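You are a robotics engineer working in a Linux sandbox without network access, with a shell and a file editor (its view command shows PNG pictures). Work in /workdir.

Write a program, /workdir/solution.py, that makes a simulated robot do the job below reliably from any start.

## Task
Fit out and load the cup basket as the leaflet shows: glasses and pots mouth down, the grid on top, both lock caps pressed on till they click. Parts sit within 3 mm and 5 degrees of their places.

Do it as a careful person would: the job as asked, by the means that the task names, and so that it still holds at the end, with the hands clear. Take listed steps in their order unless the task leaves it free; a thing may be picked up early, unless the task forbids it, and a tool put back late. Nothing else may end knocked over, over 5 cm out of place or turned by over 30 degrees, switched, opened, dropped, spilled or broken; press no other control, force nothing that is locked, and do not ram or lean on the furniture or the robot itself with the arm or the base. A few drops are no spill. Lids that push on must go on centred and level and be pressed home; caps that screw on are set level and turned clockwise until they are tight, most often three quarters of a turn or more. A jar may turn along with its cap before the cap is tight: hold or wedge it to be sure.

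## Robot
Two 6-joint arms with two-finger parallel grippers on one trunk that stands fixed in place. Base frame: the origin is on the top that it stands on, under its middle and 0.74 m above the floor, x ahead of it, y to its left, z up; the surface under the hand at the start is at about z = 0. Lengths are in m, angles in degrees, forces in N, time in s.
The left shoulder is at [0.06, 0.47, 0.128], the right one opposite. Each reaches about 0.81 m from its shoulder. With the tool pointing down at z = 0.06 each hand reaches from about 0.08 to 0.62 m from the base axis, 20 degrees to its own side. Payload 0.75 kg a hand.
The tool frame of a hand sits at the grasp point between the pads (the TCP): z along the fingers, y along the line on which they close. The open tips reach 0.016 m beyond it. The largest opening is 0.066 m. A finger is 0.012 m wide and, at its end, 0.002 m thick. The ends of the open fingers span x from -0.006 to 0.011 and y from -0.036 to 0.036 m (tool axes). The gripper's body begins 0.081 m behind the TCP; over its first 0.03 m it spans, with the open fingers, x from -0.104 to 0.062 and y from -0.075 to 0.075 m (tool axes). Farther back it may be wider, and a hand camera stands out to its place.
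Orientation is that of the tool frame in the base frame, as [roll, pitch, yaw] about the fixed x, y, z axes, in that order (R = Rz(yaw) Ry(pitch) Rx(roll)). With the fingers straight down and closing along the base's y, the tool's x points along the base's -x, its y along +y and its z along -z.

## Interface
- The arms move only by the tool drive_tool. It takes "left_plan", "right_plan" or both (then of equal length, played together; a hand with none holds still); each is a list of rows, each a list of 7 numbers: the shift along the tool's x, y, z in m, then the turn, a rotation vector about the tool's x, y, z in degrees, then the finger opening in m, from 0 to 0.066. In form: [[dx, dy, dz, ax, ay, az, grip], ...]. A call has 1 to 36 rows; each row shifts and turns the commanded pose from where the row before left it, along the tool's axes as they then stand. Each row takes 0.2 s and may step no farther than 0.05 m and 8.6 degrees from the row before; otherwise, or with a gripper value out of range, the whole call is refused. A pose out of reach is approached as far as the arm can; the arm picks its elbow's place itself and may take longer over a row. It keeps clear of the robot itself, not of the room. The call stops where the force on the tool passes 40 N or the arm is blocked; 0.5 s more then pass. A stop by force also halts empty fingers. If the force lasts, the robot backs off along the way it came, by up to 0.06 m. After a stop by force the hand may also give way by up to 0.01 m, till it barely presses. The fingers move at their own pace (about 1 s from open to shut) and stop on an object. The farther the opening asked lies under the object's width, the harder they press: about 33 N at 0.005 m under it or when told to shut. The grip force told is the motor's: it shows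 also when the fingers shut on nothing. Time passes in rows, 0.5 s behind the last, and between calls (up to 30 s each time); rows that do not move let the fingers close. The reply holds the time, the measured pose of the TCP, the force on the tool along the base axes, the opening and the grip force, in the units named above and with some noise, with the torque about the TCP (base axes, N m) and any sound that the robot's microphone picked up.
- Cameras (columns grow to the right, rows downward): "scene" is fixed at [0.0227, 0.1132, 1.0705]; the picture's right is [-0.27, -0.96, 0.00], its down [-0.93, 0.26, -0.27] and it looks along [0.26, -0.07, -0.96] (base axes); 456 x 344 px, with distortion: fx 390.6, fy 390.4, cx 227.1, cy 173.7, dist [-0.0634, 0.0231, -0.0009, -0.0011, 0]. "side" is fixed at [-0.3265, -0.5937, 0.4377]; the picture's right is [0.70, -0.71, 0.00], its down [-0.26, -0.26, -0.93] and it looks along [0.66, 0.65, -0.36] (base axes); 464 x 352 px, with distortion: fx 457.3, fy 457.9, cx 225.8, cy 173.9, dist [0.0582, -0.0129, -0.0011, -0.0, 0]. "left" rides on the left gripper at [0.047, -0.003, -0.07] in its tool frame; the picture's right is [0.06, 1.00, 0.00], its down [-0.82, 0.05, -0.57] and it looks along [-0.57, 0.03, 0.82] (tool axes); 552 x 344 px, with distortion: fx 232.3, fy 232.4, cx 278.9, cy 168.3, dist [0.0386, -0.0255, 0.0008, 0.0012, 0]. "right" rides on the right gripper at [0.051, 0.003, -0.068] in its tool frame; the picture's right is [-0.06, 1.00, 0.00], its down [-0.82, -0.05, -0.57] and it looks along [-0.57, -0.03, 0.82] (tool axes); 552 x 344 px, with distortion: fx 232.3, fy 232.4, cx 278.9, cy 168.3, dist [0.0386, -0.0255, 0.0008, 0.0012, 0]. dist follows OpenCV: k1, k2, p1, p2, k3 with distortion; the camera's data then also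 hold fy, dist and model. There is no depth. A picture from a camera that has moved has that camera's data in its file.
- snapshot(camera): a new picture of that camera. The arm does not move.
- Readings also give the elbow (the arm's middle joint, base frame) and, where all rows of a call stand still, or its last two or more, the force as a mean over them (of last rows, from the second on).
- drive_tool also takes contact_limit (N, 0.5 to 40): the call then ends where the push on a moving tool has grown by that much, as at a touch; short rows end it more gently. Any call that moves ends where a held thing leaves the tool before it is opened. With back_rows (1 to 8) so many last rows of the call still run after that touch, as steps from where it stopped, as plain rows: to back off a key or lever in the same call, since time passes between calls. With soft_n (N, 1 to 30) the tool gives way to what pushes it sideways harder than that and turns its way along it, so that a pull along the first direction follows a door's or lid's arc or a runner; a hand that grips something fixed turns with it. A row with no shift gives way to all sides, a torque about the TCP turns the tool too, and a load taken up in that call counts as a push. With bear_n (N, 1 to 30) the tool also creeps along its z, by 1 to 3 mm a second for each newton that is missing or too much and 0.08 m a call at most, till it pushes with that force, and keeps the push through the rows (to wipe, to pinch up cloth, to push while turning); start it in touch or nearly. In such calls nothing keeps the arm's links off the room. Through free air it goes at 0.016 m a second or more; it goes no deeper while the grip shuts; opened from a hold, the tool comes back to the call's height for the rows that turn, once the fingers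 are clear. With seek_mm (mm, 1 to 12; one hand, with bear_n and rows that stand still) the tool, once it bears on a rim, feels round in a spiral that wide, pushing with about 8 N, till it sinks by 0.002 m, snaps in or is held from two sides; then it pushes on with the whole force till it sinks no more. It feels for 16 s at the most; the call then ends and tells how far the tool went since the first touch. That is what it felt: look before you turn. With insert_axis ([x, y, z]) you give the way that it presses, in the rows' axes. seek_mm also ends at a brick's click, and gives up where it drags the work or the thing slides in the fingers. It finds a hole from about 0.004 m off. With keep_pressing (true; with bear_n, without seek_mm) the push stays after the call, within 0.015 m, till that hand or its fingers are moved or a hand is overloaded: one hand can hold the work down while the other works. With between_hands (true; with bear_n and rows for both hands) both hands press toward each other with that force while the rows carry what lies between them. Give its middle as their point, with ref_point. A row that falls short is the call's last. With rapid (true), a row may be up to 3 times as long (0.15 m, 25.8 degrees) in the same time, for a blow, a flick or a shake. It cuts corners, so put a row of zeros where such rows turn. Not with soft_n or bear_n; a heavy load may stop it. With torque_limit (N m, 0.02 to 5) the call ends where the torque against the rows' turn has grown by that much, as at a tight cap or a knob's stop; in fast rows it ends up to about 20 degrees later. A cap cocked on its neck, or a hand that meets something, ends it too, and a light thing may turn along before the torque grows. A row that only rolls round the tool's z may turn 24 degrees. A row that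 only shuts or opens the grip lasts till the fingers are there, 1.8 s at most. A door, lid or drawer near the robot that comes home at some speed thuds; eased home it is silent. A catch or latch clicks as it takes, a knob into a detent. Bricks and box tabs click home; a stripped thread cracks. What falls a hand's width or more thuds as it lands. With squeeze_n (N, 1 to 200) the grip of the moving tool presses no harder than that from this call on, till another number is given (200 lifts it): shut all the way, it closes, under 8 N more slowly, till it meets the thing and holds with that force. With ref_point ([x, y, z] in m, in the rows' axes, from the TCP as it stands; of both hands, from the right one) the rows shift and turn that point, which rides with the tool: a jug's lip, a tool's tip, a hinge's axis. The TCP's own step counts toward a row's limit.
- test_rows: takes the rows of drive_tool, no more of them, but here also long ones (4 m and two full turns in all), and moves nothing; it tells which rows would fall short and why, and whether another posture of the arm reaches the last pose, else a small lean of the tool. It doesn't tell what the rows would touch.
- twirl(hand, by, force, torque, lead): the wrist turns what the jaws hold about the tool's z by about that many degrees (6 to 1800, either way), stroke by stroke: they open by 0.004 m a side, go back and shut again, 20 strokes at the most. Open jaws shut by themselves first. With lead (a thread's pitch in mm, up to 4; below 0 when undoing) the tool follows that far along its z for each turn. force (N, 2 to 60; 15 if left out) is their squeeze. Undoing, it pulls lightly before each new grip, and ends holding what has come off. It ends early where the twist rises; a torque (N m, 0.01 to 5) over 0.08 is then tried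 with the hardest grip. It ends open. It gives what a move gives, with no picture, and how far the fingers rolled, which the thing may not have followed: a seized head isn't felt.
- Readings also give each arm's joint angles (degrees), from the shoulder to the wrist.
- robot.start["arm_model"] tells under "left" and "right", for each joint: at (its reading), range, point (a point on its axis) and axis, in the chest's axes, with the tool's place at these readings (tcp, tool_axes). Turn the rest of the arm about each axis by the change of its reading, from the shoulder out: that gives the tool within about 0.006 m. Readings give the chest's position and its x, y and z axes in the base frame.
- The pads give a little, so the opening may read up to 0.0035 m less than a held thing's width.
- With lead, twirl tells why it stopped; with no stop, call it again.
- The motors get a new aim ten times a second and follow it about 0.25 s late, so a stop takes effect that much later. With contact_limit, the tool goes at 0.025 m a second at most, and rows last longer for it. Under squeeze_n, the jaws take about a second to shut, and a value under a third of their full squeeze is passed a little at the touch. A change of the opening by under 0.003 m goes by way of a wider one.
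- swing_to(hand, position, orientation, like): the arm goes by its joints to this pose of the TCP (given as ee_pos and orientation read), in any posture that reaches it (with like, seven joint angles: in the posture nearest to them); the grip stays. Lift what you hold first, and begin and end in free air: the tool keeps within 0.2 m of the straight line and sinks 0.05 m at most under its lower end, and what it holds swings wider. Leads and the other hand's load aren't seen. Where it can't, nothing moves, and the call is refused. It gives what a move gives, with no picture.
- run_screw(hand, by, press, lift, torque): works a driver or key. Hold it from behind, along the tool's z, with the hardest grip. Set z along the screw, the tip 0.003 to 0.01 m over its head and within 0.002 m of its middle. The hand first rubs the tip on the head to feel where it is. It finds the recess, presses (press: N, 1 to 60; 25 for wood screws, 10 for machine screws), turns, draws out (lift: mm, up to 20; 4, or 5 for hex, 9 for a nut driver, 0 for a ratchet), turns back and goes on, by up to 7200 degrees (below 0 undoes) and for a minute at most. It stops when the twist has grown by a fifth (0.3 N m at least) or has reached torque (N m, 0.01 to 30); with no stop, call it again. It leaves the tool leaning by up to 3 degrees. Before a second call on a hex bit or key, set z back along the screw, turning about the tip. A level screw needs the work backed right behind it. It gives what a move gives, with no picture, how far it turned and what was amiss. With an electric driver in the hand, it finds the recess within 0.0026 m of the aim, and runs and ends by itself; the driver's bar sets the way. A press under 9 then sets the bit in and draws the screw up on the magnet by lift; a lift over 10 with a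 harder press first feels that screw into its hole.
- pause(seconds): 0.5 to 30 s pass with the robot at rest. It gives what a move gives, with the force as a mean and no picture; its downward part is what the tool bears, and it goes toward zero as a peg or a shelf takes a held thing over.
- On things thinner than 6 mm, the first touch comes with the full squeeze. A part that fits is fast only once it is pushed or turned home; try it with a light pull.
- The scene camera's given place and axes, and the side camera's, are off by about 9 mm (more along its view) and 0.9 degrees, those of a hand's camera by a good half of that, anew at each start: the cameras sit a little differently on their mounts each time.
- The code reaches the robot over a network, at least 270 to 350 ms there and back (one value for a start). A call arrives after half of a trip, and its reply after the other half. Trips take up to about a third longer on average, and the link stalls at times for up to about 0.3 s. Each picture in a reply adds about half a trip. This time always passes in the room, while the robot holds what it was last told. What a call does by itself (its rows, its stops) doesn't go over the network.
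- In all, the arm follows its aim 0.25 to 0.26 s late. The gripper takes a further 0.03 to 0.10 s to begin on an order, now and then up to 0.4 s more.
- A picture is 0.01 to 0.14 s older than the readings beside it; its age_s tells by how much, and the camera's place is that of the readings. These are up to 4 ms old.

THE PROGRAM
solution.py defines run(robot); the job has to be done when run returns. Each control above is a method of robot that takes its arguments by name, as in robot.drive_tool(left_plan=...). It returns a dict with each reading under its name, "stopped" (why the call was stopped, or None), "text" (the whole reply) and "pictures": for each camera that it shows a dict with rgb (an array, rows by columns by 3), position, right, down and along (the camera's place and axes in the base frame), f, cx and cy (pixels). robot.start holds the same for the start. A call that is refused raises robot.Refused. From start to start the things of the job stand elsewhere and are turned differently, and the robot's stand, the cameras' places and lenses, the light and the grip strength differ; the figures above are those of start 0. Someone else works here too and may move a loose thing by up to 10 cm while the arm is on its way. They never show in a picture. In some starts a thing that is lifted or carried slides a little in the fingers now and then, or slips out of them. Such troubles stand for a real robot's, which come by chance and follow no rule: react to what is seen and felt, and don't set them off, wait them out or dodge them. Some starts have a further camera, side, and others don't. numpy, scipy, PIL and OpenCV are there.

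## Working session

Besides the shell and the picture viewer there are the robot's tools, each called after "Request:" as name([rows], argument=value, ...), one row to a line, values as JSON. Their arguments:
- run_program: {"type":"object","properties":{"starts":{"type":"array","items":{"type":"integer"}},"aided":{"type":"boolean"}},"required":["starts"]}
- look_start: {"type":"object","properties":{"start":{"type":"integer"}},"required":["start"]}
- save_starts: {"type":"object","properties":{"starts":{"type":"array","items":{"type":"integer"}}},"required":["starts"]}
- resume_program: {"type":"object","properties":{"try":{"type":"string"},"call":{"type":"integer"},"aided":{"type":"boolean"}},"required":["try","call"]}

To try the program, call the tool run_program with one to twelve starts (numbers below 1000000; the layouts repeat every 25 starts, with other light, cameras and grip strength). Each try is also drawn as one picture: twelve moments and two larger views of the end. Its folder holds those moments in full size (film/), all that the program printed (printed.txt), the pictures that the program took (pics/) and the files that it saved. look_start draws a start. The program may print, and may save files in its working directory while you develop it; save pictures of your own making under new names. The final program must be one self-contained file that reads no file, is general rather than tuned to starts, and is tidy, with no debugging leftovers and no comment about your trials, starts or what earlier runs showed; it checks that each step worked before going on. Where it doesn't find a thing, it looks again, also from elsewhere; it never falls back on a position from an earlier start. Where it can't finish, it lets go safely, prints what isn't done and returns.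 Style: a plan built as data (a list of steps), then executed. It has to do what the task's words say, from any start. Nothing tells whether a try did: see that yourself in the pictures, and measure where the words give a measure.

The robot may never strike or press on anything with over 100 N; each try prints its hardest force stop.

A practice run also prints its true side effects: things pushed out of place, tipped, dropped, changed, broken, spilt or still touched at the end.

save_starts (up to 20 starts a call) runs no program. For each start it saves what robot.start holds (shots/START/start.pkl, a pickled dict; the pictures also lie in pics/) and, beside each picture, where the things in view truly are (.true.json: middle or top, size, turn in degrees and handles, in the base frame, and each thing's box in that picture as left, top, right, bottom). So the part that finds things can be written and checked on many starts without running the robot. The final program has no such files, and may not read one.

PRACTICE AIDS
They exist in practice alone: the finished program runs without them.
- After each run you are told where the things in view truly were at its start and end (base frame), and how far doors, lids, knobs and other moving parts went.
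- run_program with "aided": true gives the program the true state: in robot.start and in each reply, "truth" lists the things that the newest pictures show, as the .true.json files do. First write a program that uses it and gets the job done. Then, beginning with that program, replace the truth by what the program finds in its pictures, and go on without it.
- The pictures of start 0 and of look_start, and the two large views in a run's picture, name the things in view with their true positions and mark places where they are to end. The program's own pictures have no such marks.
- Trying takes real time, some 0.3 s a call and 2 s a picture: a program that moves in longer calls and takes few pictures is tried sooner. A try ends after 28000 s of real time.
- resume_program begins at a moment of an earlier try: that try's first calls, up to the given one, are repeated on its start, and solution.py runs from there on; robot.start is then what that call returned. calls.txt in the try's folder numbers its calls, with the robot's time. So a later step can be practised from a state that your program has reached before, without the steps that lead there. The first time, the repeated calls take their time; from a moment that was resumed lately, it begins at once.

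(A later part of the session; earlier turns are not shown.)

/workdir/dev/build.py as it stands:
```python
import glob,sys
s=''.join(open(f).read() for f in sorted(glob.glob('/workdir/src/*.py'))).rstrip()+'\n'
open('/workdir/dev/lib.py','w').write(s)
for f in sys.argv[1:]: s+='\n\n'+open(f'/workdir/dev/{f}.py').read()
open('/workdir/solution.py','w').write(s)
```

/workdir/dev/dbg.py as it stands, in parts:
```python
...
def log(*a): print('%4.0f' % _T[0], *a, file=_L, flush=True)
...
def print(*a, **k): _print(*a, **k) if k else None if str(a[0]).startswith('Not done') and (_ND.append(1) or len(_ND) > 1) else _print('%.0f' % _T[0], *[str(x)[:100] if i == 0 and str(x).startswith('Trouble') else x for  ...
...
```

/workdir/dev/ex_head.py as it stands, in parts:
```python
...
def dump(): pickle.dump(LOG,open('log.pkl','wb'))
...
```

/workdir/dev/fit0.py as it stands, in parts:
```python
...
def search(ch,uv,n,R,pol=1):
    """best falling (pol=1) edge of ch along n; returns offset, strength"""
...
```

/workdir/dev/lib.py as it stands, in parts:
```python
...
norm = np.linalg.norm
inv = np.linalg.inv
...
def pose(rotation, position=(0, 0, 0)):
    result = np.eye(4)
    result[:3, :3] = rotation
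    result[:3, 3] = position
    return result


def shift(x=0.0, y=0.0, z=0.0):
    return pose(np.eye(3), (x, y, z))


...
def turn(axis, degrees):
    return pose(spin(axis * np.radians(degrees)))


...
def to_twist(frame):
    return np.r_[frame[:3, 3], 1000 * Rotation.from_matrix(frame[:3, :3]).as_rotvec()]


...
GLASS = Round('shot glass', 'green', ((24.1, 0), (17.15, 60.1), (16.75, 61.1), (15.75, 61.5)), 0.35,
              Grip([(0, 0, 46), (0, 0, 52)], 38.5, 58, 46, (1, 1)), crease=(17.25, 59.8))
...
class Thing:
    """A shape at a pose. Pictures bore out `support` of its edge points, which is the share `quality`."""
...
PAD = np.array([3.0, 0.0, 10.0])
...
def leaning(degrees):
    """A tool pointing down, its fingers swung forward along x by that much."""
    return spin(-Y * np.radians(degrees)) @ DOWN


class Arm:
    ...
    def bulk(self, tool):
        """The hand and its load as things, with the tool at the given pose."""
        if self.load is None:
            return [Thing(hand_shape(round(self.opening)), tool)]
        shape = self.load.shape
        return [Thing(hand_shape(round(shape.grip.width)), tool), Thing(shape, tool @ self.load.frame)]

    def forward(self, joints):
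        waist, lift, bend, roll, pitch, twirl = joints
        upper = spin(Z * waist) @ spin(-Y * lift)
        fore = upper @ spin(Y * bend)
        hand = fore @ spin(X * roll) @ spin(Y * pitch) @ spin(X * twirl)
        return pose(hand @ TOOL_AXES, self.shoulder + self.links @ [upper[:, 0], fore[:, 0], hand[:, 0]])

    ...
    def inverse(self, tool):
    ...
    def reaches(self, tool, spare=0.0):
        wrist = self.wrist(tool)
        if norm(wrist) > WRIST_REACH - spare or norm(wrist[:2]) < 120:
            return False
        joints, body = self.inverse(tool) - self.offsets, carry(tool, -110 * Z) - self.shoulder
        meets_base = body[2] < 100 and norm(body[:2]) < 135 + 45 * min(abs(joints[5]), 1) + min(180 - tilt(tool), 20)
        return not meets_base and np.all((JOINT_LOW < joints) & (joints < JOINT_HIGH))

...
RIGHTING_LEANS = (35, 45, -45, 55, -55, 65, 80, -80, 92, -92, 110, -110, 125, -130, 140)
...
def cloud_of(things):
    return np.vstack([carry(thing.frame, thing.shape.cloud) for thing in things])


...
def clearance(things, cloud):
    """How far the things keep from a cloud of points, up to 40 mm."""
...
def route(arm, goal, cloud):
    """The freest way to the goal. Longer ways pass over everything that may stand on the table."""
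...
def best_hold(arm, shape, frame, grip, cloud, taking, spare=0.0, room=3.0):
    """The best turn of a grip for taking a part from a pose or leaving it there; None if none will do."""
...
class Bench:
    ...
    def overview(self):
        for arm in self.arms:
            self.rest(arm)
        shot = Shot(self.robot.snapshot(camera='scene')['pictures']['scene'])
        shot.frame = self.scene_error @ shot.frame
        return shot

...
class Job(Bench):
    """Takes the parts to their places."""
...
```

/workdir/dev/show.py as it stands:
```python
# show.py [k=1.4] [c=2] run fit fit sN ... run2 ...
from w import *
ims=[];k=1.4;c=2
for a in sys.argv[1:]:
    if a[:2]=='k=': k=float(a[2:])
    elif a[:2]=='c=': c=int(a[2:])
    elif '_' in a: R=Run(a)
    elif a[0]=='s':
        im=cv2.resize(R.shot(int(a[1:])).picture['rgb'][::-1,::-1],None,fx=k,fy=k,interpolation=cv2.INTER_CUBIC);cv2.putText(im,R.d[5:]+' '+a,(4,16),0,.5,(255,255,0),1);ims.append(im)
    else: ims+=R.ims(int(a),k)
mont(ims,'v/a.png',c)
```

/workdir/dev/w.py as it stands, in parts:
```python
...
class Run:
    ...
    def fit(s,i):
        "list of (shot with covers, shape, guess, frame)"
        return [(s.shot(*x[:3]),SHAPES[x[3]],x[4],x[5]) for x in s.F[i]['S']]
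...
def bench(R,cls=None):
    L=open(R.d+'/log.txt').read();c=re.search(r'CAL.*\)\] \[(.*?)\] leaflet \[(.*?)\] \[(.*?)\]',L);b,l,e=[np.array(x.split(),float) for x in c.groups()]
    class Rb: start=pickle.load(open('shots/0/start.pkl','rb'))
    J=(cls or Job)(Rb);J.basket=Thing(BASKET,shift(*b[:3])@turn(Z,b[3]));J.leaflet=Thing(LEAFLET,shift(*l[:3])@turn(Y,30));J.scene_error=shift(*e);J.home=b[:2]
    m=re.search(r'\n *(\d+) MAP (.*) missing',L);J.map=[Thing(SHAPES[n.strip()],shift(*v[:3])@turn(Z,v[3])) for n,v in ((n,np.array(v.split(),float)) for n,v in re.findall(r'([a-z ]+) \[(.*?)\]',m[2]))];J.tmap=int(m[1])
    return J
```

Request:
run_program(starts=[125,126,127,128,130,131,132,133,134,141,143,119], aided=true)

```text
start 125: the program ran to its end; ended at 1011 s after 633 calls; force stops 0; side effects: none; picture: runs/040_start125/film.png
truly, at the start (base frame, m): 
truly, at the end (base frame, m): cup basket middle [0.294, 0.063, 0.048], turned 75.0 degrees; long divider middle [0.325, 0.055, 0.03], turned -104.0 degrees; cross divider middle [0.286, 0.029, 0.03], turned -15.0 degrees; long divider middle [0.263, 0.071, 0.03], turned -104.0 degrees; cross divider middle [0.302, 0.096, 0.03], turned -15.0 degrees; shot glass middle [0.249, 0.144, 0.038], turned 133.0 degrees; shot glass middle [0.233, 0.08, 0.038], turned 54.0 degrees; shot glass middle [0.214, 0.013, 0.038], turned 154.0 degrees; sauce pot middle [0.295, 0.063, 0.035], turned 60.0 degrees; sauce pot middle [0.311, 0.129, 0.035], turned 83.0 degrees; sauce pot middle [0.277, -0.002, 0.035], turned 105.0 degrees; cream pot middle [0.34, -0.019, 0.036], turned 20.0 degrees; cream pot middle [0.357, 0.047, 0.036], turned 14.0 degrees; cream pot middle [0.374, 0.113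, 0.036], turned 124.0 degrees; cover grid middle [0.294, 0.063, 0.091], turned -104.0 degrees; lock cap middle [0.266, -0.047, 0.091], turned 137.0 degrees
1011 end t=1011 cpu=64 shots=230

start 126: the program ran to its end; ended at 1474 s after 724 calls; force stops 0; side effects: none; picture: runs/040_start126/film.png
truly, at the start (base frame, m): 
truly, at the end (base frame, m): cup basket middle [0.348, -0.048, 0.048], turned 85.0 degrees; long divider middle [0.38, -0.051, 0.03], turned -95.0 degrees; cross divider middle [0.344, -0.082, 0.03], turned -5.0 degrees; long divider middle [0.316, -0.045, 0.03], turned -95.0 degrees; cross divider middle [0.351, -0.014, 0.03], turned -5.0 degrees; shot glass middle [0.29, 0.026, 0.038], turned 76.0 degrees; shot glass middle [0.356, -0.377, 0.022], turned -13.0 degrees; shot glass middle [0.283, -0.042, 0.038], turned 111.0 degrees; sauce pot middle [0.353, 0.02, 0.035], turned 113.0 degrees; sauce pot middle [0.347, -0.047, 0.035], turned 49.0 degrees; sauce pot middle [0.342, -0.115, 0.035], turned -99.0 degrees; cream pot middle [0.418, 0.015, 0.036], turned 126.0 degrees; cream pot middle [0.406, -0.121, 0.036], turned 147.0 degrees; cream pot middle [0.412, -0.052, 0.036], turned 87.0 degrees; cover grid middle [0.14, 0.254, 0.016], turned -93.0 degrees; lock cap middle [0.317, 0.128, 0.011], turned 30.0 degrees
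225 slide [-70.  30.]
344 Trouble: the cross divider does not go in.
448 slide [ 56. -32.]
792 Trouble: the right arm stopped: stopped in row 9 (right hand): the held thing left the tool; the com
946 Trouble: the right arm stopped: stopped in row 9 (right hand): the held thing left the tool; the com
1106 Trouble: the right arm stopped: a pose was out of reach.
1178 Trouble: the right arm stopped: a pose was out of reach.
1250 Trouble: the right arm stopped: a pose was out of reach.
1320 Trouble: the right arm stopped: a pose was out of reach.
1389 Trouble: the right arm stopped: a pose was out of reach.
1466 Trouble: the right arm stopped: stopped in row 25 (right hand): the held thing left the tool; the co
1474 Not done: the shot glass at x = 68, y = -64 mm in the basket.
1474 end t=1474 cpu=135 shots=227

start 127: the program ran to its end; ended at 967 s after 574 calls; force stops 0; side effects: none; picture: runs/040_start127/film.png
truly, at the start (base frame, m): 
truly, at the end (base frame, m): cup basket middle [0.377, -0.001, 0.048], turned -92.0 degrees; long divider middle [0.409, -0.002, 0.03], turned -92.0 degrees; cross divider middle [0.376, -0.035, 0.03], turned -2.0 degrees; long divider middle [0.345, 0.0, 0.03], turned -92.0 degrees; cross divider middle [0.379, 0.033, 0.03], turned -2.0 degrees; shot glass middle [0.315, 0.07, 0.038], turned 101.0 degrees; shot glass middle [0.313, 0.003, 0.038], turned 74.0 degrees; shot glass middle [0.31, -0.066, 0.038], turned 145.0 degrees; sauce pot middle [0.379, 0.068, 0.035], turned 70.0 degrees; sauce pot middle [0.376, 0.0, 0.035], turned 85.0 degrees; sauce pot middle [0.375, -0.068, 0.035], turned -108.0 degrees; cream pot middle [0.438, -0.071, 0.036], turned 38.0 degrees; cream pot middle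 [0.444, 0.065, 0.036], turned 78.0 degrees; cream pot middle [0.44, -0.003, 0.036], turned 132.0 degrees; cover grid middle [0.376, -0.001, 0.091], turned 88.0 degrees; lock cap middle [0.372, -0.113, 0.091], turned -96.0 degrees
966 end t=966 cpu=53 shots=213

start 128: the program ran to its end; ended at 1155 s after 698 calls; force stops 0; side effects: none; picture: runs/040_start128/film.png
truly, at the start (base frame, m): 
truly, at the end (base frame, m): cup basket middle [0.348, 0.047, 0.048], turned 9.0 degrees; long divider middle [0.343, 0.079, 0.03], turned 10.0 degrees; cross divider middle [0.382, 0.053, 0.03], turned -81.0 degrees; long divider middle [0.354, 0.016, 0.03], turned 10.0 degrees; cross divider middle [0.315, 0.041, 0.03], turned -81.0 degrees; shot glass middle [0.425, -0.004, 0.038], turned 75.0 degrees; shot glass middle [0.291, -0.027, 0.038], turned -180.0 degrees; shot glass middle [0.359, -0.016, 0.038], turned 150.0 degrees; sauce pot middle [0.281, 0.036, 0.035], turned 54.0 degrees; sauce pot middle [0.349, 0.047, 0.035], turned 78.0 degrees; sauce pot middle [0.415, 0.058, 0.035], turned 69.0 degrees; cream pot middle [0.337, 0.111, 0.036], turned 173.0 degrees; cream pot middle [0.27, 0.1, 0.036], turned 151.0 degrees; cream pot middle [0.404, 0.121, 0.036], turned 58.0 degrees; cover grid middle [0.348, 0.048, 0.091], turned 9.0 degrees; lock cap middle [0.459, 0.066, 0.091], turned 112.0 degrees
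385 Trouble: a cream pot does not sit right.
646 slide [-20. -20.]
684 slide [-14. -12.]
770 Trouble: the sauce pot is not where it was.
1155 end t=1155 cpu=95 shots=244

start 130: the program ran to its end; ended at 1212 s after 719 calls; force stops 0; side effects: none; picture: runs/040_start130/film.png
truly, at the start (base frame, m): 
truly, at the end (base frame, m): cup basket middle [0.298, 0.022, 0.048], turned -92.0 degrees; long divider middle [0.33, 0.02, 0.03], turned 88.0 degrees; cross divider middle [0.297, -0.013, 0.03], turned 178.0 degrees; long divider middle [0.266, 0.022, 0.03], turned 88.0 degrees; cross divider middle [0.3, 0.055, 0.03], turned 178.0 degrees; shot glass middle [0.237, 0.092, 0.038], turned -6.0 degrees; shot glass middle [0.233, 0.025, 0.038], turned 68.0 degrees; shot glass middle [0.231, -0.044, 0.038], turned 175.0 degrees; sauce pot middle [0.299, 0.09, 0.035], turned 61.0 degrees; sauce pot middle [0.295, -0.046, 0.035], turned -97.0 degrees; sauce pot middle [0.296, 0.022, 0.035], turned 97.0 degrees; cream pot middle [0.361, 0.02, 0.036], turned 88.0 degrees; cream pot middle [0.363, 0.089, 0.036], turned 68.0 degrees; cream pot middle [0.359, -0.048, 0.036], turned 123.0 degrees; cover grid middle [0.168, 0.298, 0.017], turned 172.0 degrees; lock cap middle [0.454, -0.102, 0.011], turned 113.0 degrees
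768 Trouble: a shot glass does not sit right.
825 Trouble: a shot glass does not sit right.
881 Trouble: a shot glass does not sit right.
939 Trouble: a shot glass does not sit right.
998 Trouble: a shot glass does not sit right.
1064 Trouble: a shot glass does not sit right.
1143 Trouble: a shot glass does not sit right.
1201 Trouble: a shot glass does not sit right.
1212 Not done: the shot glass at x = -68, y = -64 mm in the basket.
1212 end t=1212 cpu=80 shots=269

start 131: the program ran to its end; ended at 1172 s after 716 calls; force stops 0; side effects: none; picture: runs/040_start131/film.png
truly, at the start (base frame, m): 
truly, at the end (base frame, m): cup basket middle [0.349, 0.012, 0.048], turned -95.0 degrees; long divider middle [0.381, 0.009, 0.03], turned -95.0 degrees; cross divider middle [0.346, -0.023, 0.03], turned -5.0 degrees; long divider middle [0.317, 0.014, 0.03], turned -95.0 degrees; cross divider middle [0.352, 0.045, 0.03], turned -5.0 degrees; shot glass middle [0.285, 0.017, 0.038], turned 40.0 degrees; shot glass middle [0.291, 0.086, 0.038], turned 121.0 degrees; shot glass middle [0.278, -0.05, 0.038], turned -178.0 degrees; sauce pot middle [0.355, 0.08, 0.035], turned 129.0 degrees; sauce pot middle [0.349, 0.012, 0.035], turned 37.0 degrees; sauce pot middle [0.342, -0.057, 0.035], turned -87.0 degrees; cream pot middle [0.412, 0.004, 0.036], turned 177.0 degrees; cream pot middle [0.419, 0.073, 0.036], turned 95.0 degrees; cream pot middle [0.405, -0.062, 0.036], turned 174.0 degrees; cover grid middle [0.349, 0.011, 0.091], turned -95.0 degrees; lock cap middle [0.359, 0.124, 0.091], turned -14.0 degrees
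281 Trouble: the long divider does not go in.
466 Trouble: the cream pot is not where it was.
1172 end t=1172 cpu=83 shots=260

start 132: the program ran to its end; ended at 1118 s after 637 calls; force stops 0; side effects: none; picture: runs/040_start132/film.png
truly, at the start (base frame, m): 
truly, at the end (base frame, m): cup basket middle [0.412, -0.03, 0.048], turned -93.0 degrees; long divider middle [0.445, -0.032, 0.03], turned -92.0 degrees; cross divider middle [0.412, -0.065, 0.03], turned -3.0 degrees; long divider middle [0.381, -0.029, 0.03], turned 88.0 degrees; cross divider middle [0.415, 0.003, 0.03], turned -3.0 degrees; shot glass middle [0.348, -0.026, 0.038], turned 80.0 degrees; shot glass middle [0.351, 0.041, 0.038], turned -73.0 degrees; shot glass middle [0.345, -0.094, 0.038], turned 4.0 degrees; sauce pot middle [0.41, -0.097, 0.035], turned 129.0 degrees; sauce pot middle [0.415, 0.039, 0.035], turned 127.0 degrees; sauce pot middle [0.413, -0.03, 0.035], turned 152.0 degrees; cream pot middle [0.477, -0.032, 0.036], turned -19.0 degrees; cream pot middle [0.479, 0.035, 0.036], turned 138.0 degrees; cream pot middle [0.474, -0.1, 0.036], turned 152.0 degrees; cover grid middle [0.412, -0.03, 0.091], turned -93.0 degrees; lock cap middle [0.418, 0.083, 0.091], turned -34.0 degrees
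232 slide [-19.  60.]
389 slide [ 10. -53.]
877 Trouble: a shot glass does not sit right.
1118 end t=1118 cpu=74 shots=224

start 133: the program ran to its end; ended at 1016 s after 625 calls; force stops 0; side effects: none; picture: runs/040_start133/film.png
truly, at the start (base frame, m): 
truly, at the end (base frame, m): cup basket middle [0.362, 0.027, 0.048], turned 103.0 degrees; long divider middle [0.394, 0.035, 0.03], turned -77.0 degrees; cross divider middle [0.371, -0.006, 0.03], turned 13.0 degrees; long divider middle [0.332, 0.021, 0.03], turned -77.0 degrees; cross divider middle [0.356, 0.061, 0.03], turned 12.0 degrees; shot glass middle [0.3, 0.013, 0.038], turned 66.0 degrees; shot glass middle [0.285, 0.079, 0.038], turned 125.0 degrees; shot glass middle [0.316, -0.053, 0.038], turned -18.0 degrees; sauce pot middle [0.348, 0.092, 0.035], turned 124.0 degrees; sauce pot middle [0.378, -0.04, 0.035], turned 85.0 degrees; sauce pot middle [0.363, 0.027, 0.035], turned 149.0 degrees; cream pot middle [0.41, 0.108, 0.036], turned 116.0 degrees; cream pot middle [0.424, 0.041, 0.036], turned 46.0 degrees; cream pot middle [0.44, -0.025, 0.036], turned -7.0 degrees; cover grid middle [0.361, 0.028, 0.091], turned 103.0 degrees; lock cap middle [0.387, -0.083, 0.091], turned -77.0 degrees
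309 slide [ -9. -39.]
1016 end t=1016 cpu=66 shots=218

start 134: the program ran to its end; ended at 1080 s after 648 calls; force stops 0; side effects: none; picture: runs/040_start134/film.png
truly, at the start (base frame, m): 
truly, at the end (base frame, m): cup basket middle [0.364, 0.038, 0.048], turned -96.0 degrees; long divider middle [0.396, 0.035, 0.03], turned -96.0 degrees; cross divider middle [0.361, 0.004, 0.03], turned -6.0 degrees; long divider middle [0.333, 0.041, 0.03], turned -96.0 degrees; cross divider middle [0.368, 0.072, 0.03], turned -6.0 degrees; shot glass middle [0.308, 0.112, 0.038], turned -10.0 degrees; shot glass middle [0.301, 0.046, 0.038], turned 83.0 degrees; shot glass middle [0.293, -0.022, 0.038], turned 178.0 degrees; sauce pot middle [0.364, 0.039, 0.035], turned 109.0 degrees; sauce pot middle [0.372, 0.106, 0.035], turned -179.0 degrees; sauce pot middle [0.357, -0.03, 0.035], turned 82.0 degrees; cream pot middle [0.435, 0.098, 0.036], turned -144.0 degrees; cream pot middle [0.428, 0.032, 0.036], turned 64.0 degrees; cream pot middle [0.421, -0.035, 0.036], turned 24.0 degrees; cover grid middle [0.365, 0.037, 0.091], turned -96.0 degrees; lock cap middle [0.377, 0.151, 0.091], turned -52.0 degrees
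667 Trouble: a sauce pot does not sit right.
1080 end t=1080 cpu=60 shots=233

start 141: the program ran to its end; ended at 1039 s after 614 calls; force stops 0; side effects: none; picture: runs/040_start141/film.png
truly, at the start (base frame, m): 
truly, at the end (base frame, m): cup basket middle [0.365, 0.056, 0.048], turned 9.0 degrees; long divider middle [0.361, 0.088, 0.03], turned 9.0 degrees; cross divider middle [0.399, 0.06, 0.03], turned -81.0 degrees; long divider middle [0.37, 0.024, 0.03], turned 9.0 degrees; cross divider middle [0.331, 0.05, 0.03], turned -81.0 degrees; shot glass middle [0.441, 0.003, 0.038], turned 37.0 degrees; shot glass middle [0.308, -0.017, 0.038], turned 171.0 degrees; shot glass middle [0.375, -0.007, 0.038], turned -170.0 degrees; sauce pot middle [0.366, 0.056, 0.035], turned 144.0 degrees; sauce pot middle [0.431, 0.067, 0.035], turned 16.0 degrees; sauce pot middle [0.299, 0.046, 0.035], turned 106.0 degrees; cream pot middle [0.288, 0.11, 0.036], turned 154.0 degrees; cream pot middle [0.423, 0.129, 0.036], turned 150.0 degrees; cream pot middle [0.356, 0.12, 0.036], turned 147.0 degrees; cover grid middle [0.366, 0.056, 0.091], turned 9.0 degrees; lock cap middle [0.253, 0.039, 0.091], turned 20.0 degrees
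338 Trouble: the cream pot is not where it was.
1038 end t=1038 cpu=75 shots=223

start 143: the program ran to its end; ended at 1107 s after 662 calls; force stops 0; side effects: none; picture: runs/040_start143/film.png
truly, at the start (base frame, m): 
truly, at the end (base frame, m): cup basket middle [0.308, -0.006, 0.048], turned -90.0 degrees; long divider middle [0.34, -0.006, 0.03], turned -90.0 degrees; cross divider middle [0.309, -0.04, 0.03], turned 0.0 degrees; long divider middle [0.276, -0.006, 0.03], turned -90.0 degrees; cross divider middle [0.309, 0.028, 0.03], turned 0.0 degrees; shot glass middle [0.245, -0.006, 0.038], turned 53.0 degrees; shot glass middle [0.244, 0.063, 0.038], turned 96.0 degrees; shot glass middle [0.244, -0.073, 0.038], turned -174.0 degrees; sauce pot middle [0.31, 0.063, 0.035], turned 98.0 degrees; sauce pot middle [0.308, -0.073, 0.035], turned 91.0 degrees; sauce pot middle [0.308, -0.006, 0.035], turned 66.0 degrees; cream pot middle [0.371, -0.074, 0.036], turned 96.0 degrees; cream pot middle [0.373, 0.063, 0.036], turned 42.0 degrees; cream pot middle [0.372, -0.005, 0.036], turned 134.0 degrees; cover grid middle [0.309, -0.006, 0.091], turned 90.0 degrees; lock cap middle [0.308, -0.119, 0.091], turned -16.0 degrees
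855 Trouble: a shot glass does not sit right.
967 Trouble: the place of the grid is out of reach.
1107 end t=1107 cpu=66 shots=236

start 119: the program ran to its end; ended at 1072 s after 659 calls; force stops 0; side effects: none; picture: runs/040_start119/film.png
truly, at the start (base frame, m): 
truly, at the end (base frame, m): cup basket middle [0.413, -0.009, 0.048], turned -87.0 degrees; long divider middle [0.445, -0.008, 0.03], turned -87.0 degrees; cross divider middle [0.415, -0.043, 0.03], turned 3.0 degrees; long divider middle [0.381, -0.01, 0.03], turned -87.0 degrees; cross divider middle [0.412, 0.025, 0.03], turned 3.0 degrees; shot glass middle [0.346, 0.056, 0.038], turned 53.0 degrees; shot glass middle [0.349, -0.012, 0.038], turned 104.0 degrees; shot glass middle [0.354, -0.079, 0.038], turned 106.0 degrees; sauce pot middle [0.411, 0.059, 0.035], turned 115.0 degrees; sauce pot middle [0.414, -0.009, 0.035], turned 94.0 degrees; sauce pot middle [0.417, -0.077, 0.035], turned -130.0 degrees; cream pot middle [0.474, 0.062, 0.036], turned 84.0 degrees; cream pot middle [0.478, -0.005, 0.036], turned 21.0 degrees; cream pot middle [0.48, -0.074, 0.036], turned 34.0 degrees; cover grid middle [0.414, -0.009, 0.091], turned -87.0 degrees; lock cap middle [0.408, 0.104, 0.091], turned -12.0 degrees
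192 slide [-19.  40.]
343 slide [ -6. -28.]
755 Trouble: a shot glass does not sit right.
1072 end t=1072 cpu=64 shots=227
```

```bash
cd /workdir; grep -B3 "CHECK.*False" runs/040_*/log.txt | grep -v "presence" | grep "CHECK\|fit#.*[13579] check" | sed 's/runs.040_start//;s/.log.txt.//;s/\[[-0-9. ]\{50,\}\]//' | cut -c1-150; ./lg 040_start126 940 1200 140 | grep -v "fit#\|presence"
```

```text
119 755     fit#433 check basket[160] 89/103 shot glass[160] 75/85 shot glass[161] 46/69 
119 755   CHECK shot glass [-2.1  0.6  0.6  4.1  2.3  3.1] False
128 385     fit#251 check basket[90] 379/420 cream pot[90] 67/79 cream pot[91] 63/66 
128 385   CHECK cream pot [ 1.2 -2.1  0.2  4.   4.   1.6] False
130 768     fit#491 check basket[173] 171/175 shot glass[173] 29/39 shot glass[174] 44/59 
130 768   CHECK shot glass [ 2.1  1.2 -3.4  8.9  5.9  1. ] False
130 825     fit#543 check basket[186] 180/194 shot glass[186] 23/24 shot glass[187] 44/58 
130 825   CHECK shot glass [  2.5   0.4   0.9 -12.1 -28.6   0.3] False
130 881     fit#589 check basket[199] 178/194 shot glass[199] 23/24 shot glass[200] 47/61 
130 881   CHECK shot glass [  2.2   0.5   0.7  -6.7 -27.2   0.4] False
130 939     fit#637 check basket[212] 182/197 shot glass[212] 25/27 shot glass[213] 51/64 
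130 939   CHECK shot glass [  2.4   0.5   0.8  -8.9 -29.3   0.5] False
130 998     fit#683 check basket[225] 181/196 shot glass[225] 24/25 shot glass[226] 52/65 
130 998   CHECK shot glass [  2.8   0.1   0.7  -5.1 -26.1   0.3] False
1301064     fit#731 check basket[238] 179/196 shot glass[238] 24/24 shot glass[239] 58/69 
1301064   CHECK shot glass [  2.2  -0.4   0.8 -12.1 -27.8   0.1] False
1301143     fit#783 check basket[253] 173/191 shot glass[253] 18/18 shot glass[254] 47/61 
1301143   CHECK shot glass [  2.7   0.1   0.8 -12.8 -30.3   0.4] False
1301201     fit#829 check basket[266] 177/193 shot glass[266] 21/22 shot glass[267] 53/68 
1301201   CHECK shot glass [  2.3   1.2   0.9  -5.9 -34.6   0.4] False
132 877     fit#503 check basket[177] 196/204 shot glass[177] 36/51 shot glass[178] 46/58 
132 877   CHECK shot glass [-0.3  2.3  1.  18.5 -2.9 -0.1] False
134 667     fit#401 check basket[152] 362/416 sauce pot[152] 79/91 sauce pot[153] 63/63 
134 667   CHECK sauce pot [-0.3  2.7  0.3 -1.3 -4.3 -2.6] False
143 855     fit#507 check basket[185] 171/193 shot glass[185] 47/55 shot glass[186] 25/27 
143 855   CHECK shot glass [-0.8  2.5  1.  11.2 13.2 -0.3] False
 941    grip right 0 35.5 F [-0.3 -0.3  1.4]
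 944    go right [280.  -41.5 132.9] [63. 54. 61.  0. 82. 52.]
 946 HEARD heard: thud
 946 STOP left stopped in row 9 (right hand): the held thing left the tool; the commanded pose is now the measured one [298.7 124.9 223.1 10
 946 STOP right stopped in row 9 (right hand): the held thing left the tool; the commanded pose is now the measured one [ 403.1 -376.4  174.
 946 TROUBLE the right arm stopped: stopped in row 9 (right hand): the held thing left the tool; the commanded pose is now the measured one
 948    grip right 8.0 8.0 F [4.9 0.1 0.6]
 950    grip right 66.0 65.6 F [2.8 1.1 0.3]
 950    go right [ 279.9 -426.9  228. ] [ 10. 104. 104.   0.  91.  10.]
 953    go left [304.6  32.4 272.1] [-61.  55.  38.  -0.  96.   1.]
 955    go left [306.   33.6 272.1] [-60.  55.  38.  -0.  96.   1.]
 956    go left [279.9 427.1 228. ] [-10. 104. 104.   0.  91. -10.]
 961    go right [ 292.1 -121.1  268.7] [56. 75. 67. -0. 87.  0.]
 964    go right [ 279.9 -426.9  228. ] [ 10. 104. 104.   0.  91.  10.]
 968    go left [336.4 101.6 239. ] [-46.  74.  75. -18.  69.  43.]
 972    go left [279.9 427.1 228. ] [-10. 104. 104.   0.  91. -10.]
 977    go right [ 316.9 -193.4  235. ] [ 37.  89.  93.  20.  67. -47.]
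 981    go right [ 279.9 -426.9  228. ] [ 10. 104. 104.   0.  91.  10.]
 985    go left [238.   10.  257.7] [-74.  61.  51.  14.  87. -48.]
 989    go left [279.9 427.1 228. ] [-10. 104. 104.   0.  91. -10.]
 994    go right [257.7 -76.9 268.7] [67. 68. 58. -8. 93. 46.]
 998 TUMBLED #588 shot glass [187, 188, 189, 190, 191, 192] q 0.00 [108.8  88.1  98.9] tilt 108
 998    go right [ 379.2 -382.5  272.9] [ 15.  80.  72.   0. 103.   0.]
1016    go right [ 290.1 -332.3  241.9] [ 43. 103. 102. -17.  83.  65.]
1019 STEP shot glass (0, -64, 5.0, 0) cpu 110
1019    go right [ 279.9 -426.9  228. ] [ 10. 104. 104.   0.  91.  10.]
1028    go left [297.5 124.5 223.7] [-49.  87.  96. -18.  50.  32.]
1031   pick right shot glass [ 493.9 -316.6    1.5    0.     0.9] lean 10 at [ 0.  0. 46.] cost 10.6
1031    go right [ 471.4 -291.6  175.7] [25. 68. 75. -5. 73. 26.]
1038    settle right [-0.6  0.6  0.1 -1.3 -2.7 -1.9] F [-0.2  0.4  1.5]
1039    settle right [-0.  -0.3  0.8  0.9  1.1 -3.2] F [-4.4 -1.7 -0.6]
1042    settle right [-0.9  0.2 -1.1  1.2 -4.   1.9] F [ 0.5 -0.7  0.4]
1044    grip right 0 37.1 F [ 0.1 -0.3  2.2]
1047    go right [279.7 -39.9 133.3] [65. 59. 70. -7. 71. 42.]
1054    settle right [-0.4 -0.5  1.1  0.1  3.2  0.2] F [0.5 1.1 1.1]
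1065    settle right [0.5 0.1 0.5 1.6 1.1 1.6] F [ 1.2  2.4 -2.1]
1065   miss [-0.3  0.1  4.3  0.9 -4.7 -3. ] F [ 1.2  2.4 -2.1] pad [-0.5  0.1 46.8] w 37.1
1069    grip right 45.1 45.1 F [-0.6 -1.7  1.1]
1073    grip right 66.0 66.0 F [ 0.4  0.8 -2. ]
1073   CHECK shot glass [ 0.1 -0.5  1.4  4.3 -1.8 -2.6] True
1073 STEP shot glass (68, -64, 5.0, 0) cpu 113
1073    go left [279.9 427.1 228. ] [-10. 104. 104.   0.  91. -10.]
1080   pick right shot glass [ 352.8 -442.9   24.2   62.2   96.2] lean 80 at [ 0.   0.  49.2] cost 37.6
1080    go right [ 262.1 -491.2  133.4] [-25. 115. 132.  21.  64. 152.]
1092    settle right [ 0.4  1.7  0.   0.5  1.4 -2.6] F [-0.2 -0.1  2.4]
1094    settle right [-0.5 -0.2  0.7  0.2 -1.9 -5.7] F [-2.2  0.5 -2.3]
1099    settle right [-0.4  0.4  0.5 -5.1 -3.2  3.8] F [ 1.4  0.5 -3.1]
1101    grip right 0 35.5 F [ 1.4  0.4 -0.6]
1103 RELAY right [110. -90.   2.]
1103    go right [102.2 -94.5 106.1] [115.  61. 120. -89.  79. 148.]
1106 TROUBLE the right arm stopped: a pose was out of reach
1106    go right [ 329.9 -426.9  228. ] [ 8. 95. 96.  0. 89.  8.]
1114    go left [305.1  32.1 272.1] [-61.  55.  38.  -0.  96.   1.]
1118 STEP shot glass (68, -64, 5.0, 0) cpu 116
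1118 RELAY right [ 352.8 -442.9   24.2]
1118    go left [279.9 427.1 228. ] [-10. 104. 104.   0.  91. -10.]
1123    go right [ 298.2 -438.8   77.4] [  11.  103.  135.   -8.   43. -160.]
1134    settle right [ 0.9 -0.5 -1.1 -2.   1.9 -0.6] F [-0.2  0.9  1.9]
1139    grip right 43.0 43.0 F [1.6 0.3 1.1]
1143    grip right 66.0 66.0 F [-0.7 -0.6 -2.3]
1143 STEP shot glass (68, -64, 5.0, 0) cpu 116
1143   pick right shot glass [ 352.8 -442.9   24.2   62.2   96.2] lean 80 at [ 0.   0.  49.2] cost 52.6
1143    go right [ 262.1 -491.2  133.4] [-25. 115. 132.  21.  64. 152.]
1163    settle right [ 1.9  0.2 -0.2 -0.9 -1.6 -9.7] F [-0.1 -0.6  1.4]
1165    settle right [ 0.6 -0.6 -0.6  1.4 -0.6 -3.5] F [ 0.8  0.  -3.3]
1171    settle right [-0.8  0.1  0.4 -0.2 -1.3  2.2] F [ 3.1 -1.1 -0.9]
1173    grip right 0 36.0 F [ 1.4  0.  -0.3]
1176 RELAY right [110. -90.   2.]
1176    go right [102.3 -94.4 108.3] [115.  62. 120. -89.  79. 148.]
1178 TROUBLE the right arm stopped: a pose was out of reach
1178    go right [ 329.9 -426.9  228. ] [ 8. 95. 96.  0. 89.  8.]
1186    go left [306.   33.6 272.1] [-60.  55.  38.  -0.  96.   1.]
1191 STEP shot glass (68, -64, 5.0, 0) cpu 120
1191 RELAY right [ 352.8 -442.9   24.2]
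1191    go left [279.9 427.1 228. ] [-10. 104. 104.   0.  91. -10.]
1196    go right [ 296.  -438.6   77. ] [  11.  103.  135.   -8.   43. -159.]
```

```bash
cd /workdir && grep -n -i "reach" runs/040_start126/calls.txt | cut -c1-400 | head -3; tail -n 3 runs/040_start126/calls.txt | cut -c1-300; grep -l "a pose was out of reach" runs/0[23]*/log.txt | head -20; ./py dev/show.py k=1.5 c=2 040_start130 543 491
```

```text
722 1469.8 s drive_tool
723 1470.9 s swing_to
724 1474.3 s drive_tool
runs/027_start37/log.txt
runs/027_start60/log.txt
runs/030_start37/log.txt
runs/036_start113/log.txt
runs/036_start38/log.txt
runs/036_start88/log.txt
```

View /workdir/v/a.png

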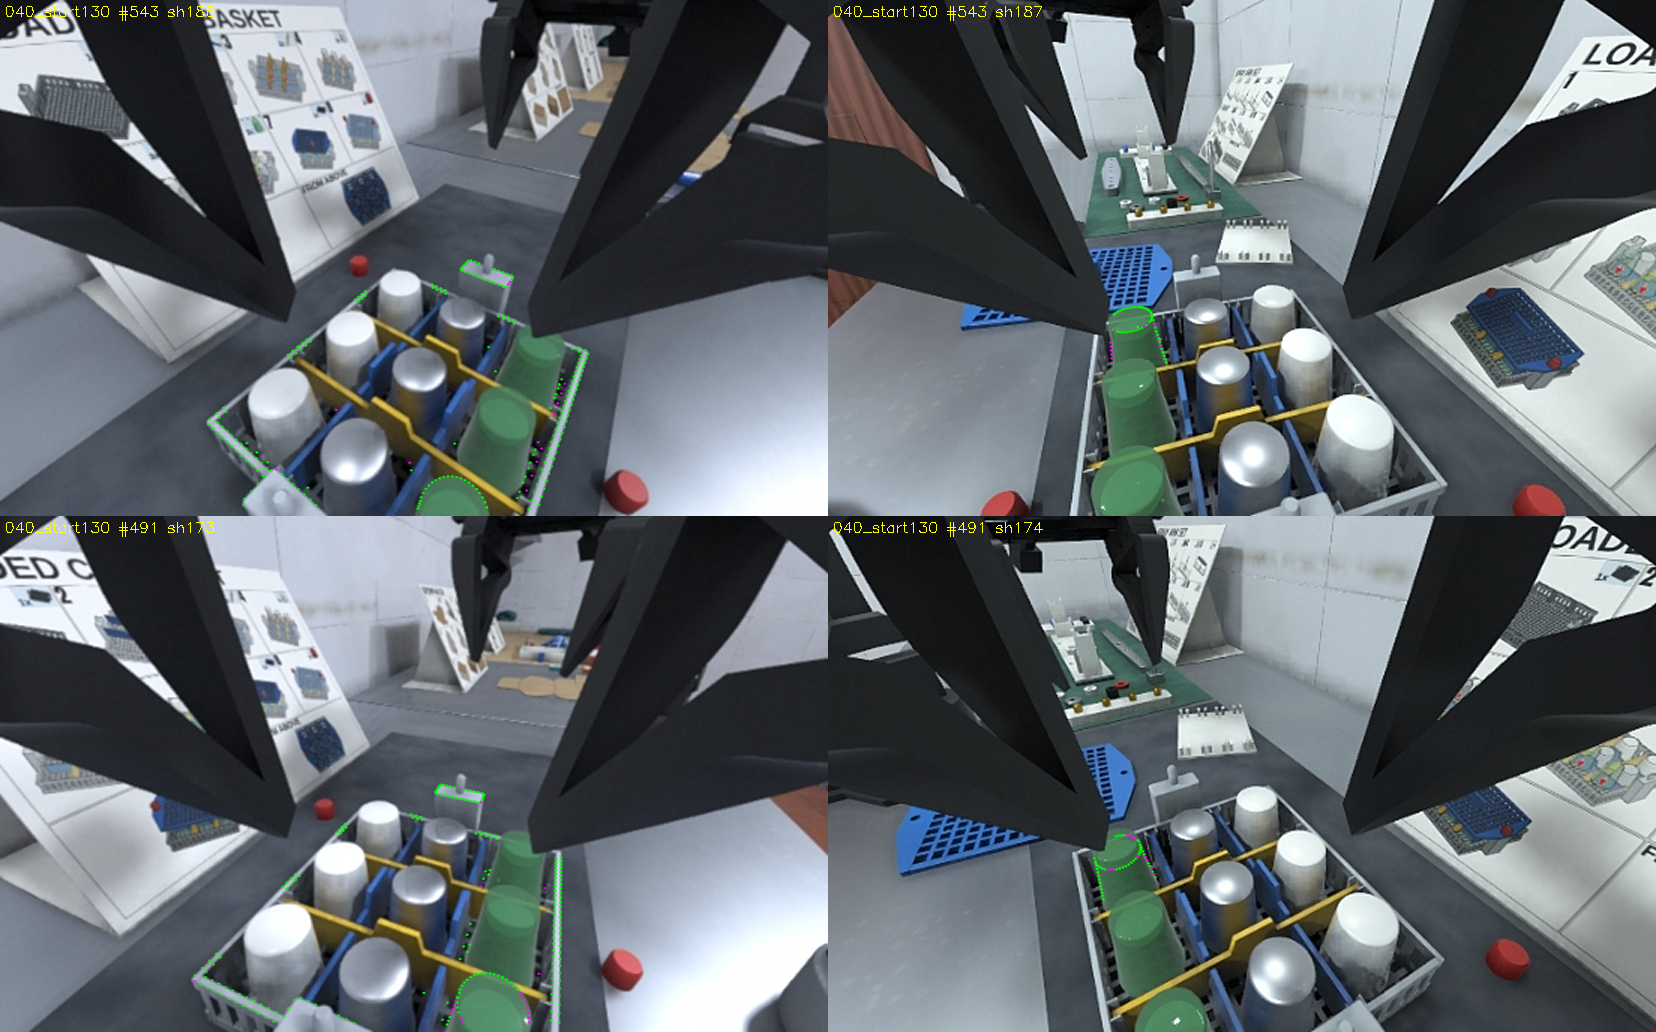

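```bash
cd /workdir && cat > dev/q8.py <<'E'
import re,glob
import numpy as np
np.set_printoptions(precision=2,suppress=True)
A=[];B=[];K=[]
for f in sorted(glob.glob('runs/0[34][370]*/log.txt')):
    if f[5:8] not in('033','037','040'): continue
    first=[];aud=None
    for l in open(f):
        if 'STEP grid' in l and aud is None: aud=[]
        m=re.search(r'CHECK (\w+ (?:pot|glass)) \[(.*?)\] (\w+)',l)
        if m:
            v=np.array(m[2].split(),float)
            if aud is None:
                if m[3]=='True': first.append(v)
            else: aud.append(v)
    if len(first)==9 and aud and len(aud)>=9: A+=first;B+=aud[:9];K+=[0,0,0,1,1,1,2,2,2]
A=np.array(A);B=np.array(B);K=np.array(K)
at=lambda V,h:V[:,:2]+h/1000*np.c_[V[:,4],-V[:,3]]
for k in range(3):
    for h in (0,30,45,60):
        d=np.linalg.norm(at(A[K==k],h)-at(B[K==k],h),axis=1)
        print(k,h,len(d),'diff',np.percentile(d,[50,90,100]),'first',np.percentile(np.linalg.norm(at(A[K==k],h),axis=1),[50,90,100]),'audit',np.percentile(np.linalg.norm(at(B[K==k],h),axis=1),[50,90,100]))
E
python3 dev/q8.py
cat > dev/t8.py <<'E'
def _run(robot):
    job = Job(robot); job.overview()
    arm = job.arms[1]
    rng = np.random.default_rng(0)
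    R = []
    cloud = cloud_of(job.fixed)
    cases = [((110, -90), 80)] + [((rng.choice(range(110, 480, 30)) if i % 2 else rng.choice((110, 140, 170)), rng.choice(range(-330, 121, 30))), rng.choice(RIGHTING_LEANS[5:])) for i in range(900)]
    for spot, lean in cases:
        grip = shift(0, 0, 49) @ pose(leaning(lean)) @ shift(*-PAD)
        hold = best_hold(arm, GLASS, shift(*spot, 2), grip, cloud, taking=False)
        if not hold: continue
        if len(R) % 2:
            for k in rng.permutation(24):
                t = hold.frame @ turn(Z, 15 * k) @ grip
                if arm.reaches(t) and arm.reaches(shift(z=50) @ t) and clearance(arm.bulk(t), cloud) > 3: hold = hold._replace(frame=hold.frame @ turn(Z, 15 * k)); break
        tool = hold.frame @ grip
        if not R: tool = shift(z=-50) @ arm.forward(np.radians([115, 61, 120, -89, 79, 148]))
        try: tools = route(arm, shift(z=50) @ tool, cloud)
        except Trouble: continue
        tools = tools[::-1][::1 + len(tools) // 34][::-1] + [shift(z=25) @ tool, tool]
        rows = [[*(to_twist(inv(a) @ b)[:3] / 1000).tolist(), *np.degrees(to_twist(inv(a) @ b)[3:] / 1000).tolist(), 0.04] for a, b in zip([arm.aim] + tools, tools)]
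        try: r = robot.test_rows(right_plan=rows)
        except robot.Refused as e: r = dict(text='REFUSED ' + str(e))
        if not R: log(list(r))
        R.append((spot, lean, tools, r['text']))
        log(spot, lean, len(rows), np.degrees(arm.inverse(tool)).round(), r['text'].replace('\n', ' | ')[:400])
        if len(R) > 150: break
    pickle.dump(R, open('tr.pkl', 'wb'))
E
python3 dev/build.py dbg t8
```

```text
0 0 102 diff [0.32 0.58 1.  ] first [0.77 1.2  1.88] audit [0.76 1.34 2.11]
0 30 102 diff [0.25 0.44 0.66] first [0.74 1.2  1.9 ] audit [0.79 1.33 1.77]
0 45 102 diff [0.23 0.45 0.84] first [0.74 1.23 1.91] audit [0.79 1.31 1.66]
0 60 102 diff [0.23 0.52 1.04] first [0.73 1.27 1.92] audit [0.8  1.35 1.65]
1 0 102 diff [0.42 0.78 1.41] first [0.8  1.26 1.92] audit [0.85 1.47 1.92]
1 30 102 diff [0.28 0.44 0.78] first [0.82 1.34 1.99] audit [0.85 1.33 1.78]
1 45 102 diff [0.3  0.54 0.75] first [0.83 1.39 2.03] audit [0.87 1.47 1.97]
1 60 102 diff [0.41 0.73 1.02] first [0.9  1.5  2.14] audit [0.96 1.68 2.17]
2 0 102 diff [0.76 1.32 3.1 ] first [0.82 1.39 1.88] audit [1.1  1.93 2.62]
2 30 102 diff [0.49 0.82 3.21] first [0.77 1.32 1.82] audit [0.95 1.54 2.46]
2 45 102 diff [0.41 0.69 3.27] first [0.75 1.29 1.83] audit [0.88 1.53 2.5 ]
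2 60 102 diff [0.41 0.66 3.33] first [0.75 1.3  1.85] audit [0.81 1.58 2.62]
```

Request:
run_program(starts=[126], aided=true)

```text
start 126: the program ran to its end; ended at 63 s after 156 calls; force stops 0; side effects: none; picture: runs/041_start126/film.png
truly, at the start (base frame, m): 
truly, at the end (base frame, m): 
8 end t=8 cpu=5 shots=1
```

```bash
cd /workdir && f=$(ls -d runs/*_start126 | tail -1); sed 's/np.int64//g' $f/log.txt | head -8 | cut -c1-520; sed 's/np.int64//g' $f/log.txt | sed 's/.*\] //' | sed 's/[0-9.]\+/N/g' | cut -c1-200 | sort | uniq -c | sort -rn | head
```

```text
   0    go left [279.9 430.1 228. ] [-10. 104. 104.   0.  91. -10.]
   4    go right [ 279.9 -429.9  228. ] [ 10. 104. 104.   0.  91.  10.]
   8 ['stopped', 'text', 'every row is in reach', 'truth', 'pictures']
   8 (110, -90) 80 28 [115.  51. 119. -91.  79. 157.] every row is in reach
   8 ((200), (-210)) 65 23 [ 84.  47.  91. -33. 104. 154.] every row is in reach
   8 ((410), (-30)) 65 24 [  33.   40.   77.   79.   62. -120.] every row is in reach
   8 ((170), (-270)) 65 22 [100.  62. 121. -44.  87. 157.] every row is in reach
   8 ((260), (-150)) 65 29 [  28.   58.  113.   73.   71. -143.] every row is in reach
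    151 every row is in reach
      1 [-N N N   N  N -N]
      1 [ N N N   N  N  N]
      1    N ['stopped', 'text', 'every row is in reach', 'truth', 'pictures']
```

```bash
cd /workdir && for r in 027_start37 030_start37 036_start113 036_start38 036_start88; do echo $r; grep -B3 "a pose was out of reach" runs/$r/log.txt | grep -v "^--" | cut -c1-130 | head -4; done; cat > dev/q9.py <<'E'
from w import *
R=Run('040_start126');J=bench(R)
i=[i for i,F in enumerate(R.F) if F['who']=='grasp' and 1085<F['t']<1100][-1]
sh,shape,g,f=R.fit(i)[-1]
grip=shift(0,0,49.2)@pose(leaning(80))@shift(*-PAD)
arm=J.arms[1];arm.joints=arm.inverse(shift(z=50)@f@grip);arm.load=Thing(GLASS,inv(grip))
goal=arm.forward(np.radians([115,61,120,-89,79,148]))
for t in [arm.tool]+route(arm,goal,cloud_of(sh.covers)): print(t[:3,3].round(),np.degrees(arm.inverse(t)).round(),arm.reaches(t))
E
./py dev/q9.py
```

```text
027_start37
 601    go left [280.  431.9 228. ] [-10. 104. 104.   0.  91. -10.]
 607   pick right cream pot [ 320.2 -285.2   25.8 -135.1   95.6] lean 55 at [ 0.   0.  37.8] cost 26.1
 607    go right [ 398.9 -185.4  118.7] [ 40.  27.  25.  -0. 132.   0.]
 613 TROUBLE the right arm stopped: a pose was out of reach
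030_start37
1059    go left [280.  431.8 228. ] [-10. 104. 104.   0.  91. -10.]
1065   pick right shot glass [ 324.5 -525.7   23.4 -165.4   96.7] lean 55 at [ 0.  0. 40.] cost 18.0
1065    go right [ 453.1 -498.1  112.9] [ -2.  40.  53.  -3. 119.  -2.]
1070 TROUBLE the right arm stopped: a pose was out of reach
036_start113
 509    go left [148.9 377.2 283.8] [-46. 113. 100.   0. 116.   1.]
 518    go left [ 13.  377.7 246.3] [-140.  120.  112.   13.  112. -138.]
 521    go left [-156.9  -26.7  261.3] [-122.   50.   35.   22.   89.  -53.]
 530 TROUBLE the left arm stopped: a pose was out of reach
036_start38
 528    go left [217.8 226.2 282.2] [-57.  88.  79.   0. 104.   1.]
 536    go left [112.1 253.7 249.9] [-92. 111. 106.  18.  88. -70.]
 540    go left [-165.3  -16.8  237.2] [-126.   56.   53.   31.   77.  -63.]
 549 TROUBLE the left arm stopped: a pose was out of reach
036_start88
 567    go left [419.5  97.3 214.4] [-46.  45.  32.  -0. 100.   1.]
 578    go left [327.6  92.3 236.5] [-61.  67.  64.  15.  81. -51.]
 581    go left [-159.7  -18.8  289.3] [-122.   49.   28.   23.   95.  -52.]
 595 TROUBLE the left arm stopped: a pose was out of reach
[ 297. -440.   80.] [ -4. 104. 136.  20.  44. 167.] False
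[ 302. -439.   95.] [ -4. 105. 133.  19.  48. 168.] False
[ 308. -438.  117.] [ -4. 106. 129.  19.  52. 170.] False
[ 312. -438.  148.] [ -4. 107. 124.  17.  59. 172.] False
[ 312. -438.  183.] [ -4. 109. 118.  16.  66. 175.] False
[ 308. -439.  214.] [ -4. 111. 113.  15.  72. 177.] False
[ 302. -440.  238.] [ -4. 112. 109.  14.  77. 178.] False
[ 297. -440.  255.] [ -4. 112. 107.  14.  80. 179.] False
[ 297. -438.  251.] [ -2. 112. 107.  12.  81. 178.] False
[ 296. -435.  248.] [ -0. 112. 107.  11.  81. 177.] False
[ 296. -432.  245.] [  2. 111. 107.   9.  81. 176.] False
[ 296. -429.  242.] [  4. 111. 107.   7.  81. 175.] False
[ 295. -426.  239.] [  6. 110. 107.   6.  81. 174.] False
[ 295. -423.  236.] [  8. 110. 107.   4.  81. 172.] False
[ 295. -420.  233.] [ 11. 109. 107.   2.  81. 171.] False
[ 295. -416.  230.] [ 13. 108. 107.  -0.  81. 170.] False
[ 295. -412.  227.] [ 16. 108. 107.  -3.  81. 168.] False
[ 295. -407.  224.] [ 19. 107. 107.  -5.  81. 166.] False
[ 296. -402.  221.] [ 22. 106. 107.  -8.  81. 165.] True
[ 296. -396.  219.] [ 26. 105. 107. -10.  81. 163.] True
[ 297. -390.  217.] [ 29. 105. 107. -13.  81. 161.] True
[ 298. -382.  216.] [ 33. 104. 107. -16.  81. 159.] True
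[ 298. -374.  215.] [ 37. 103. 107. -19.  81. 156.] True
[ 299. -365.  214.] [ 41. 102. 107. -23.  81. 154.] True
[ 299. -354.  214.] [ 45. 101. 108. -26.  81. 152.] True
[ 299. -343.  215.] [ 49. 100. 108. -29.  81. 150.] True
[ 298. -330.  216.] [ 53.  99. 108. -33.  81. 147.] True
[ 297. -316.  218.] [ 57.  98. 108. -36.  81. 145.] True
[ 294. -301.  220.] [ 62.  97. 108. -40.  81. 143.] True
[ 290. -286.  223.] [ 66.  96. 108. -43.  81. 140.] True
[ 285. -270.  226.] [ 70.  95. 108. -46.  81. 138.] True
[ 279. -254.  229.] [ 74.  94. 108. -50.  81. 136.] True
[ 271. -238.  232.] [ 78.  93. 108. -53.  81. 134.] True
[ 262. -222.  236.] [ 81.  92. 108. -56.  81. 132.] True
[ 252. -207.  240.] [ 85.  92. 108. -59.  81. 130.] True
[ 241. -193.  243.] [ 88.  91. 108. -61.  81. 128.] True
[ 230. -179.  247.] [ 92.  90. 108. -64.  81. 126.] True
[ 217. -167.  250.] [ 95.  89. 108. -66.  81. 124.] True
[ 205. -155.  254.] [ 97.  89. 109. -69.  81. 123.] True
[ 192. -145.  257.] [100.  88. 109. -71.  81. 121.] True
[ 179. -136.  260.] [103.  87. 109. -73.  81. 120.] True
[ 166. -128.  262.] [105.  87. 109. -75.  81. 119.] True
[ 154. -120.  265.] [107.  86. 109. -76.  81. 117.] True
[ 141. -114.  267.] [109.  86. 109. -78.  81. 116.] True
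[ 128. -108.  270.] [111.  85. 109. -80.  81. 115.] True
[ 116. -102.  272.] [113.  85. 109. -81.  82. 114.] True
[103. -97. 274.] [115.  84. 109. -83.  82. 113.] True
[101. -94. 258.] [115.  82. 110. -83.  81. 116.] True
[100. -90. 235.] [115.  79. 111. -84.  81. 121.] True
[ 98. -87. 204.] [115.  75. 113. -85.  81. 127.] True
[ 99. -88. 171.] [115.  70. 116. -87.  80. 134.] True
[100. -90. 141.] [115.  66. 117. -88.  80. 140.] True
[101. -94. 119.] [115.  63. 119. -88.  79. 145.] True
[103. -97. 104.] [115.  61. 120. -89.  79. 148.] True
```

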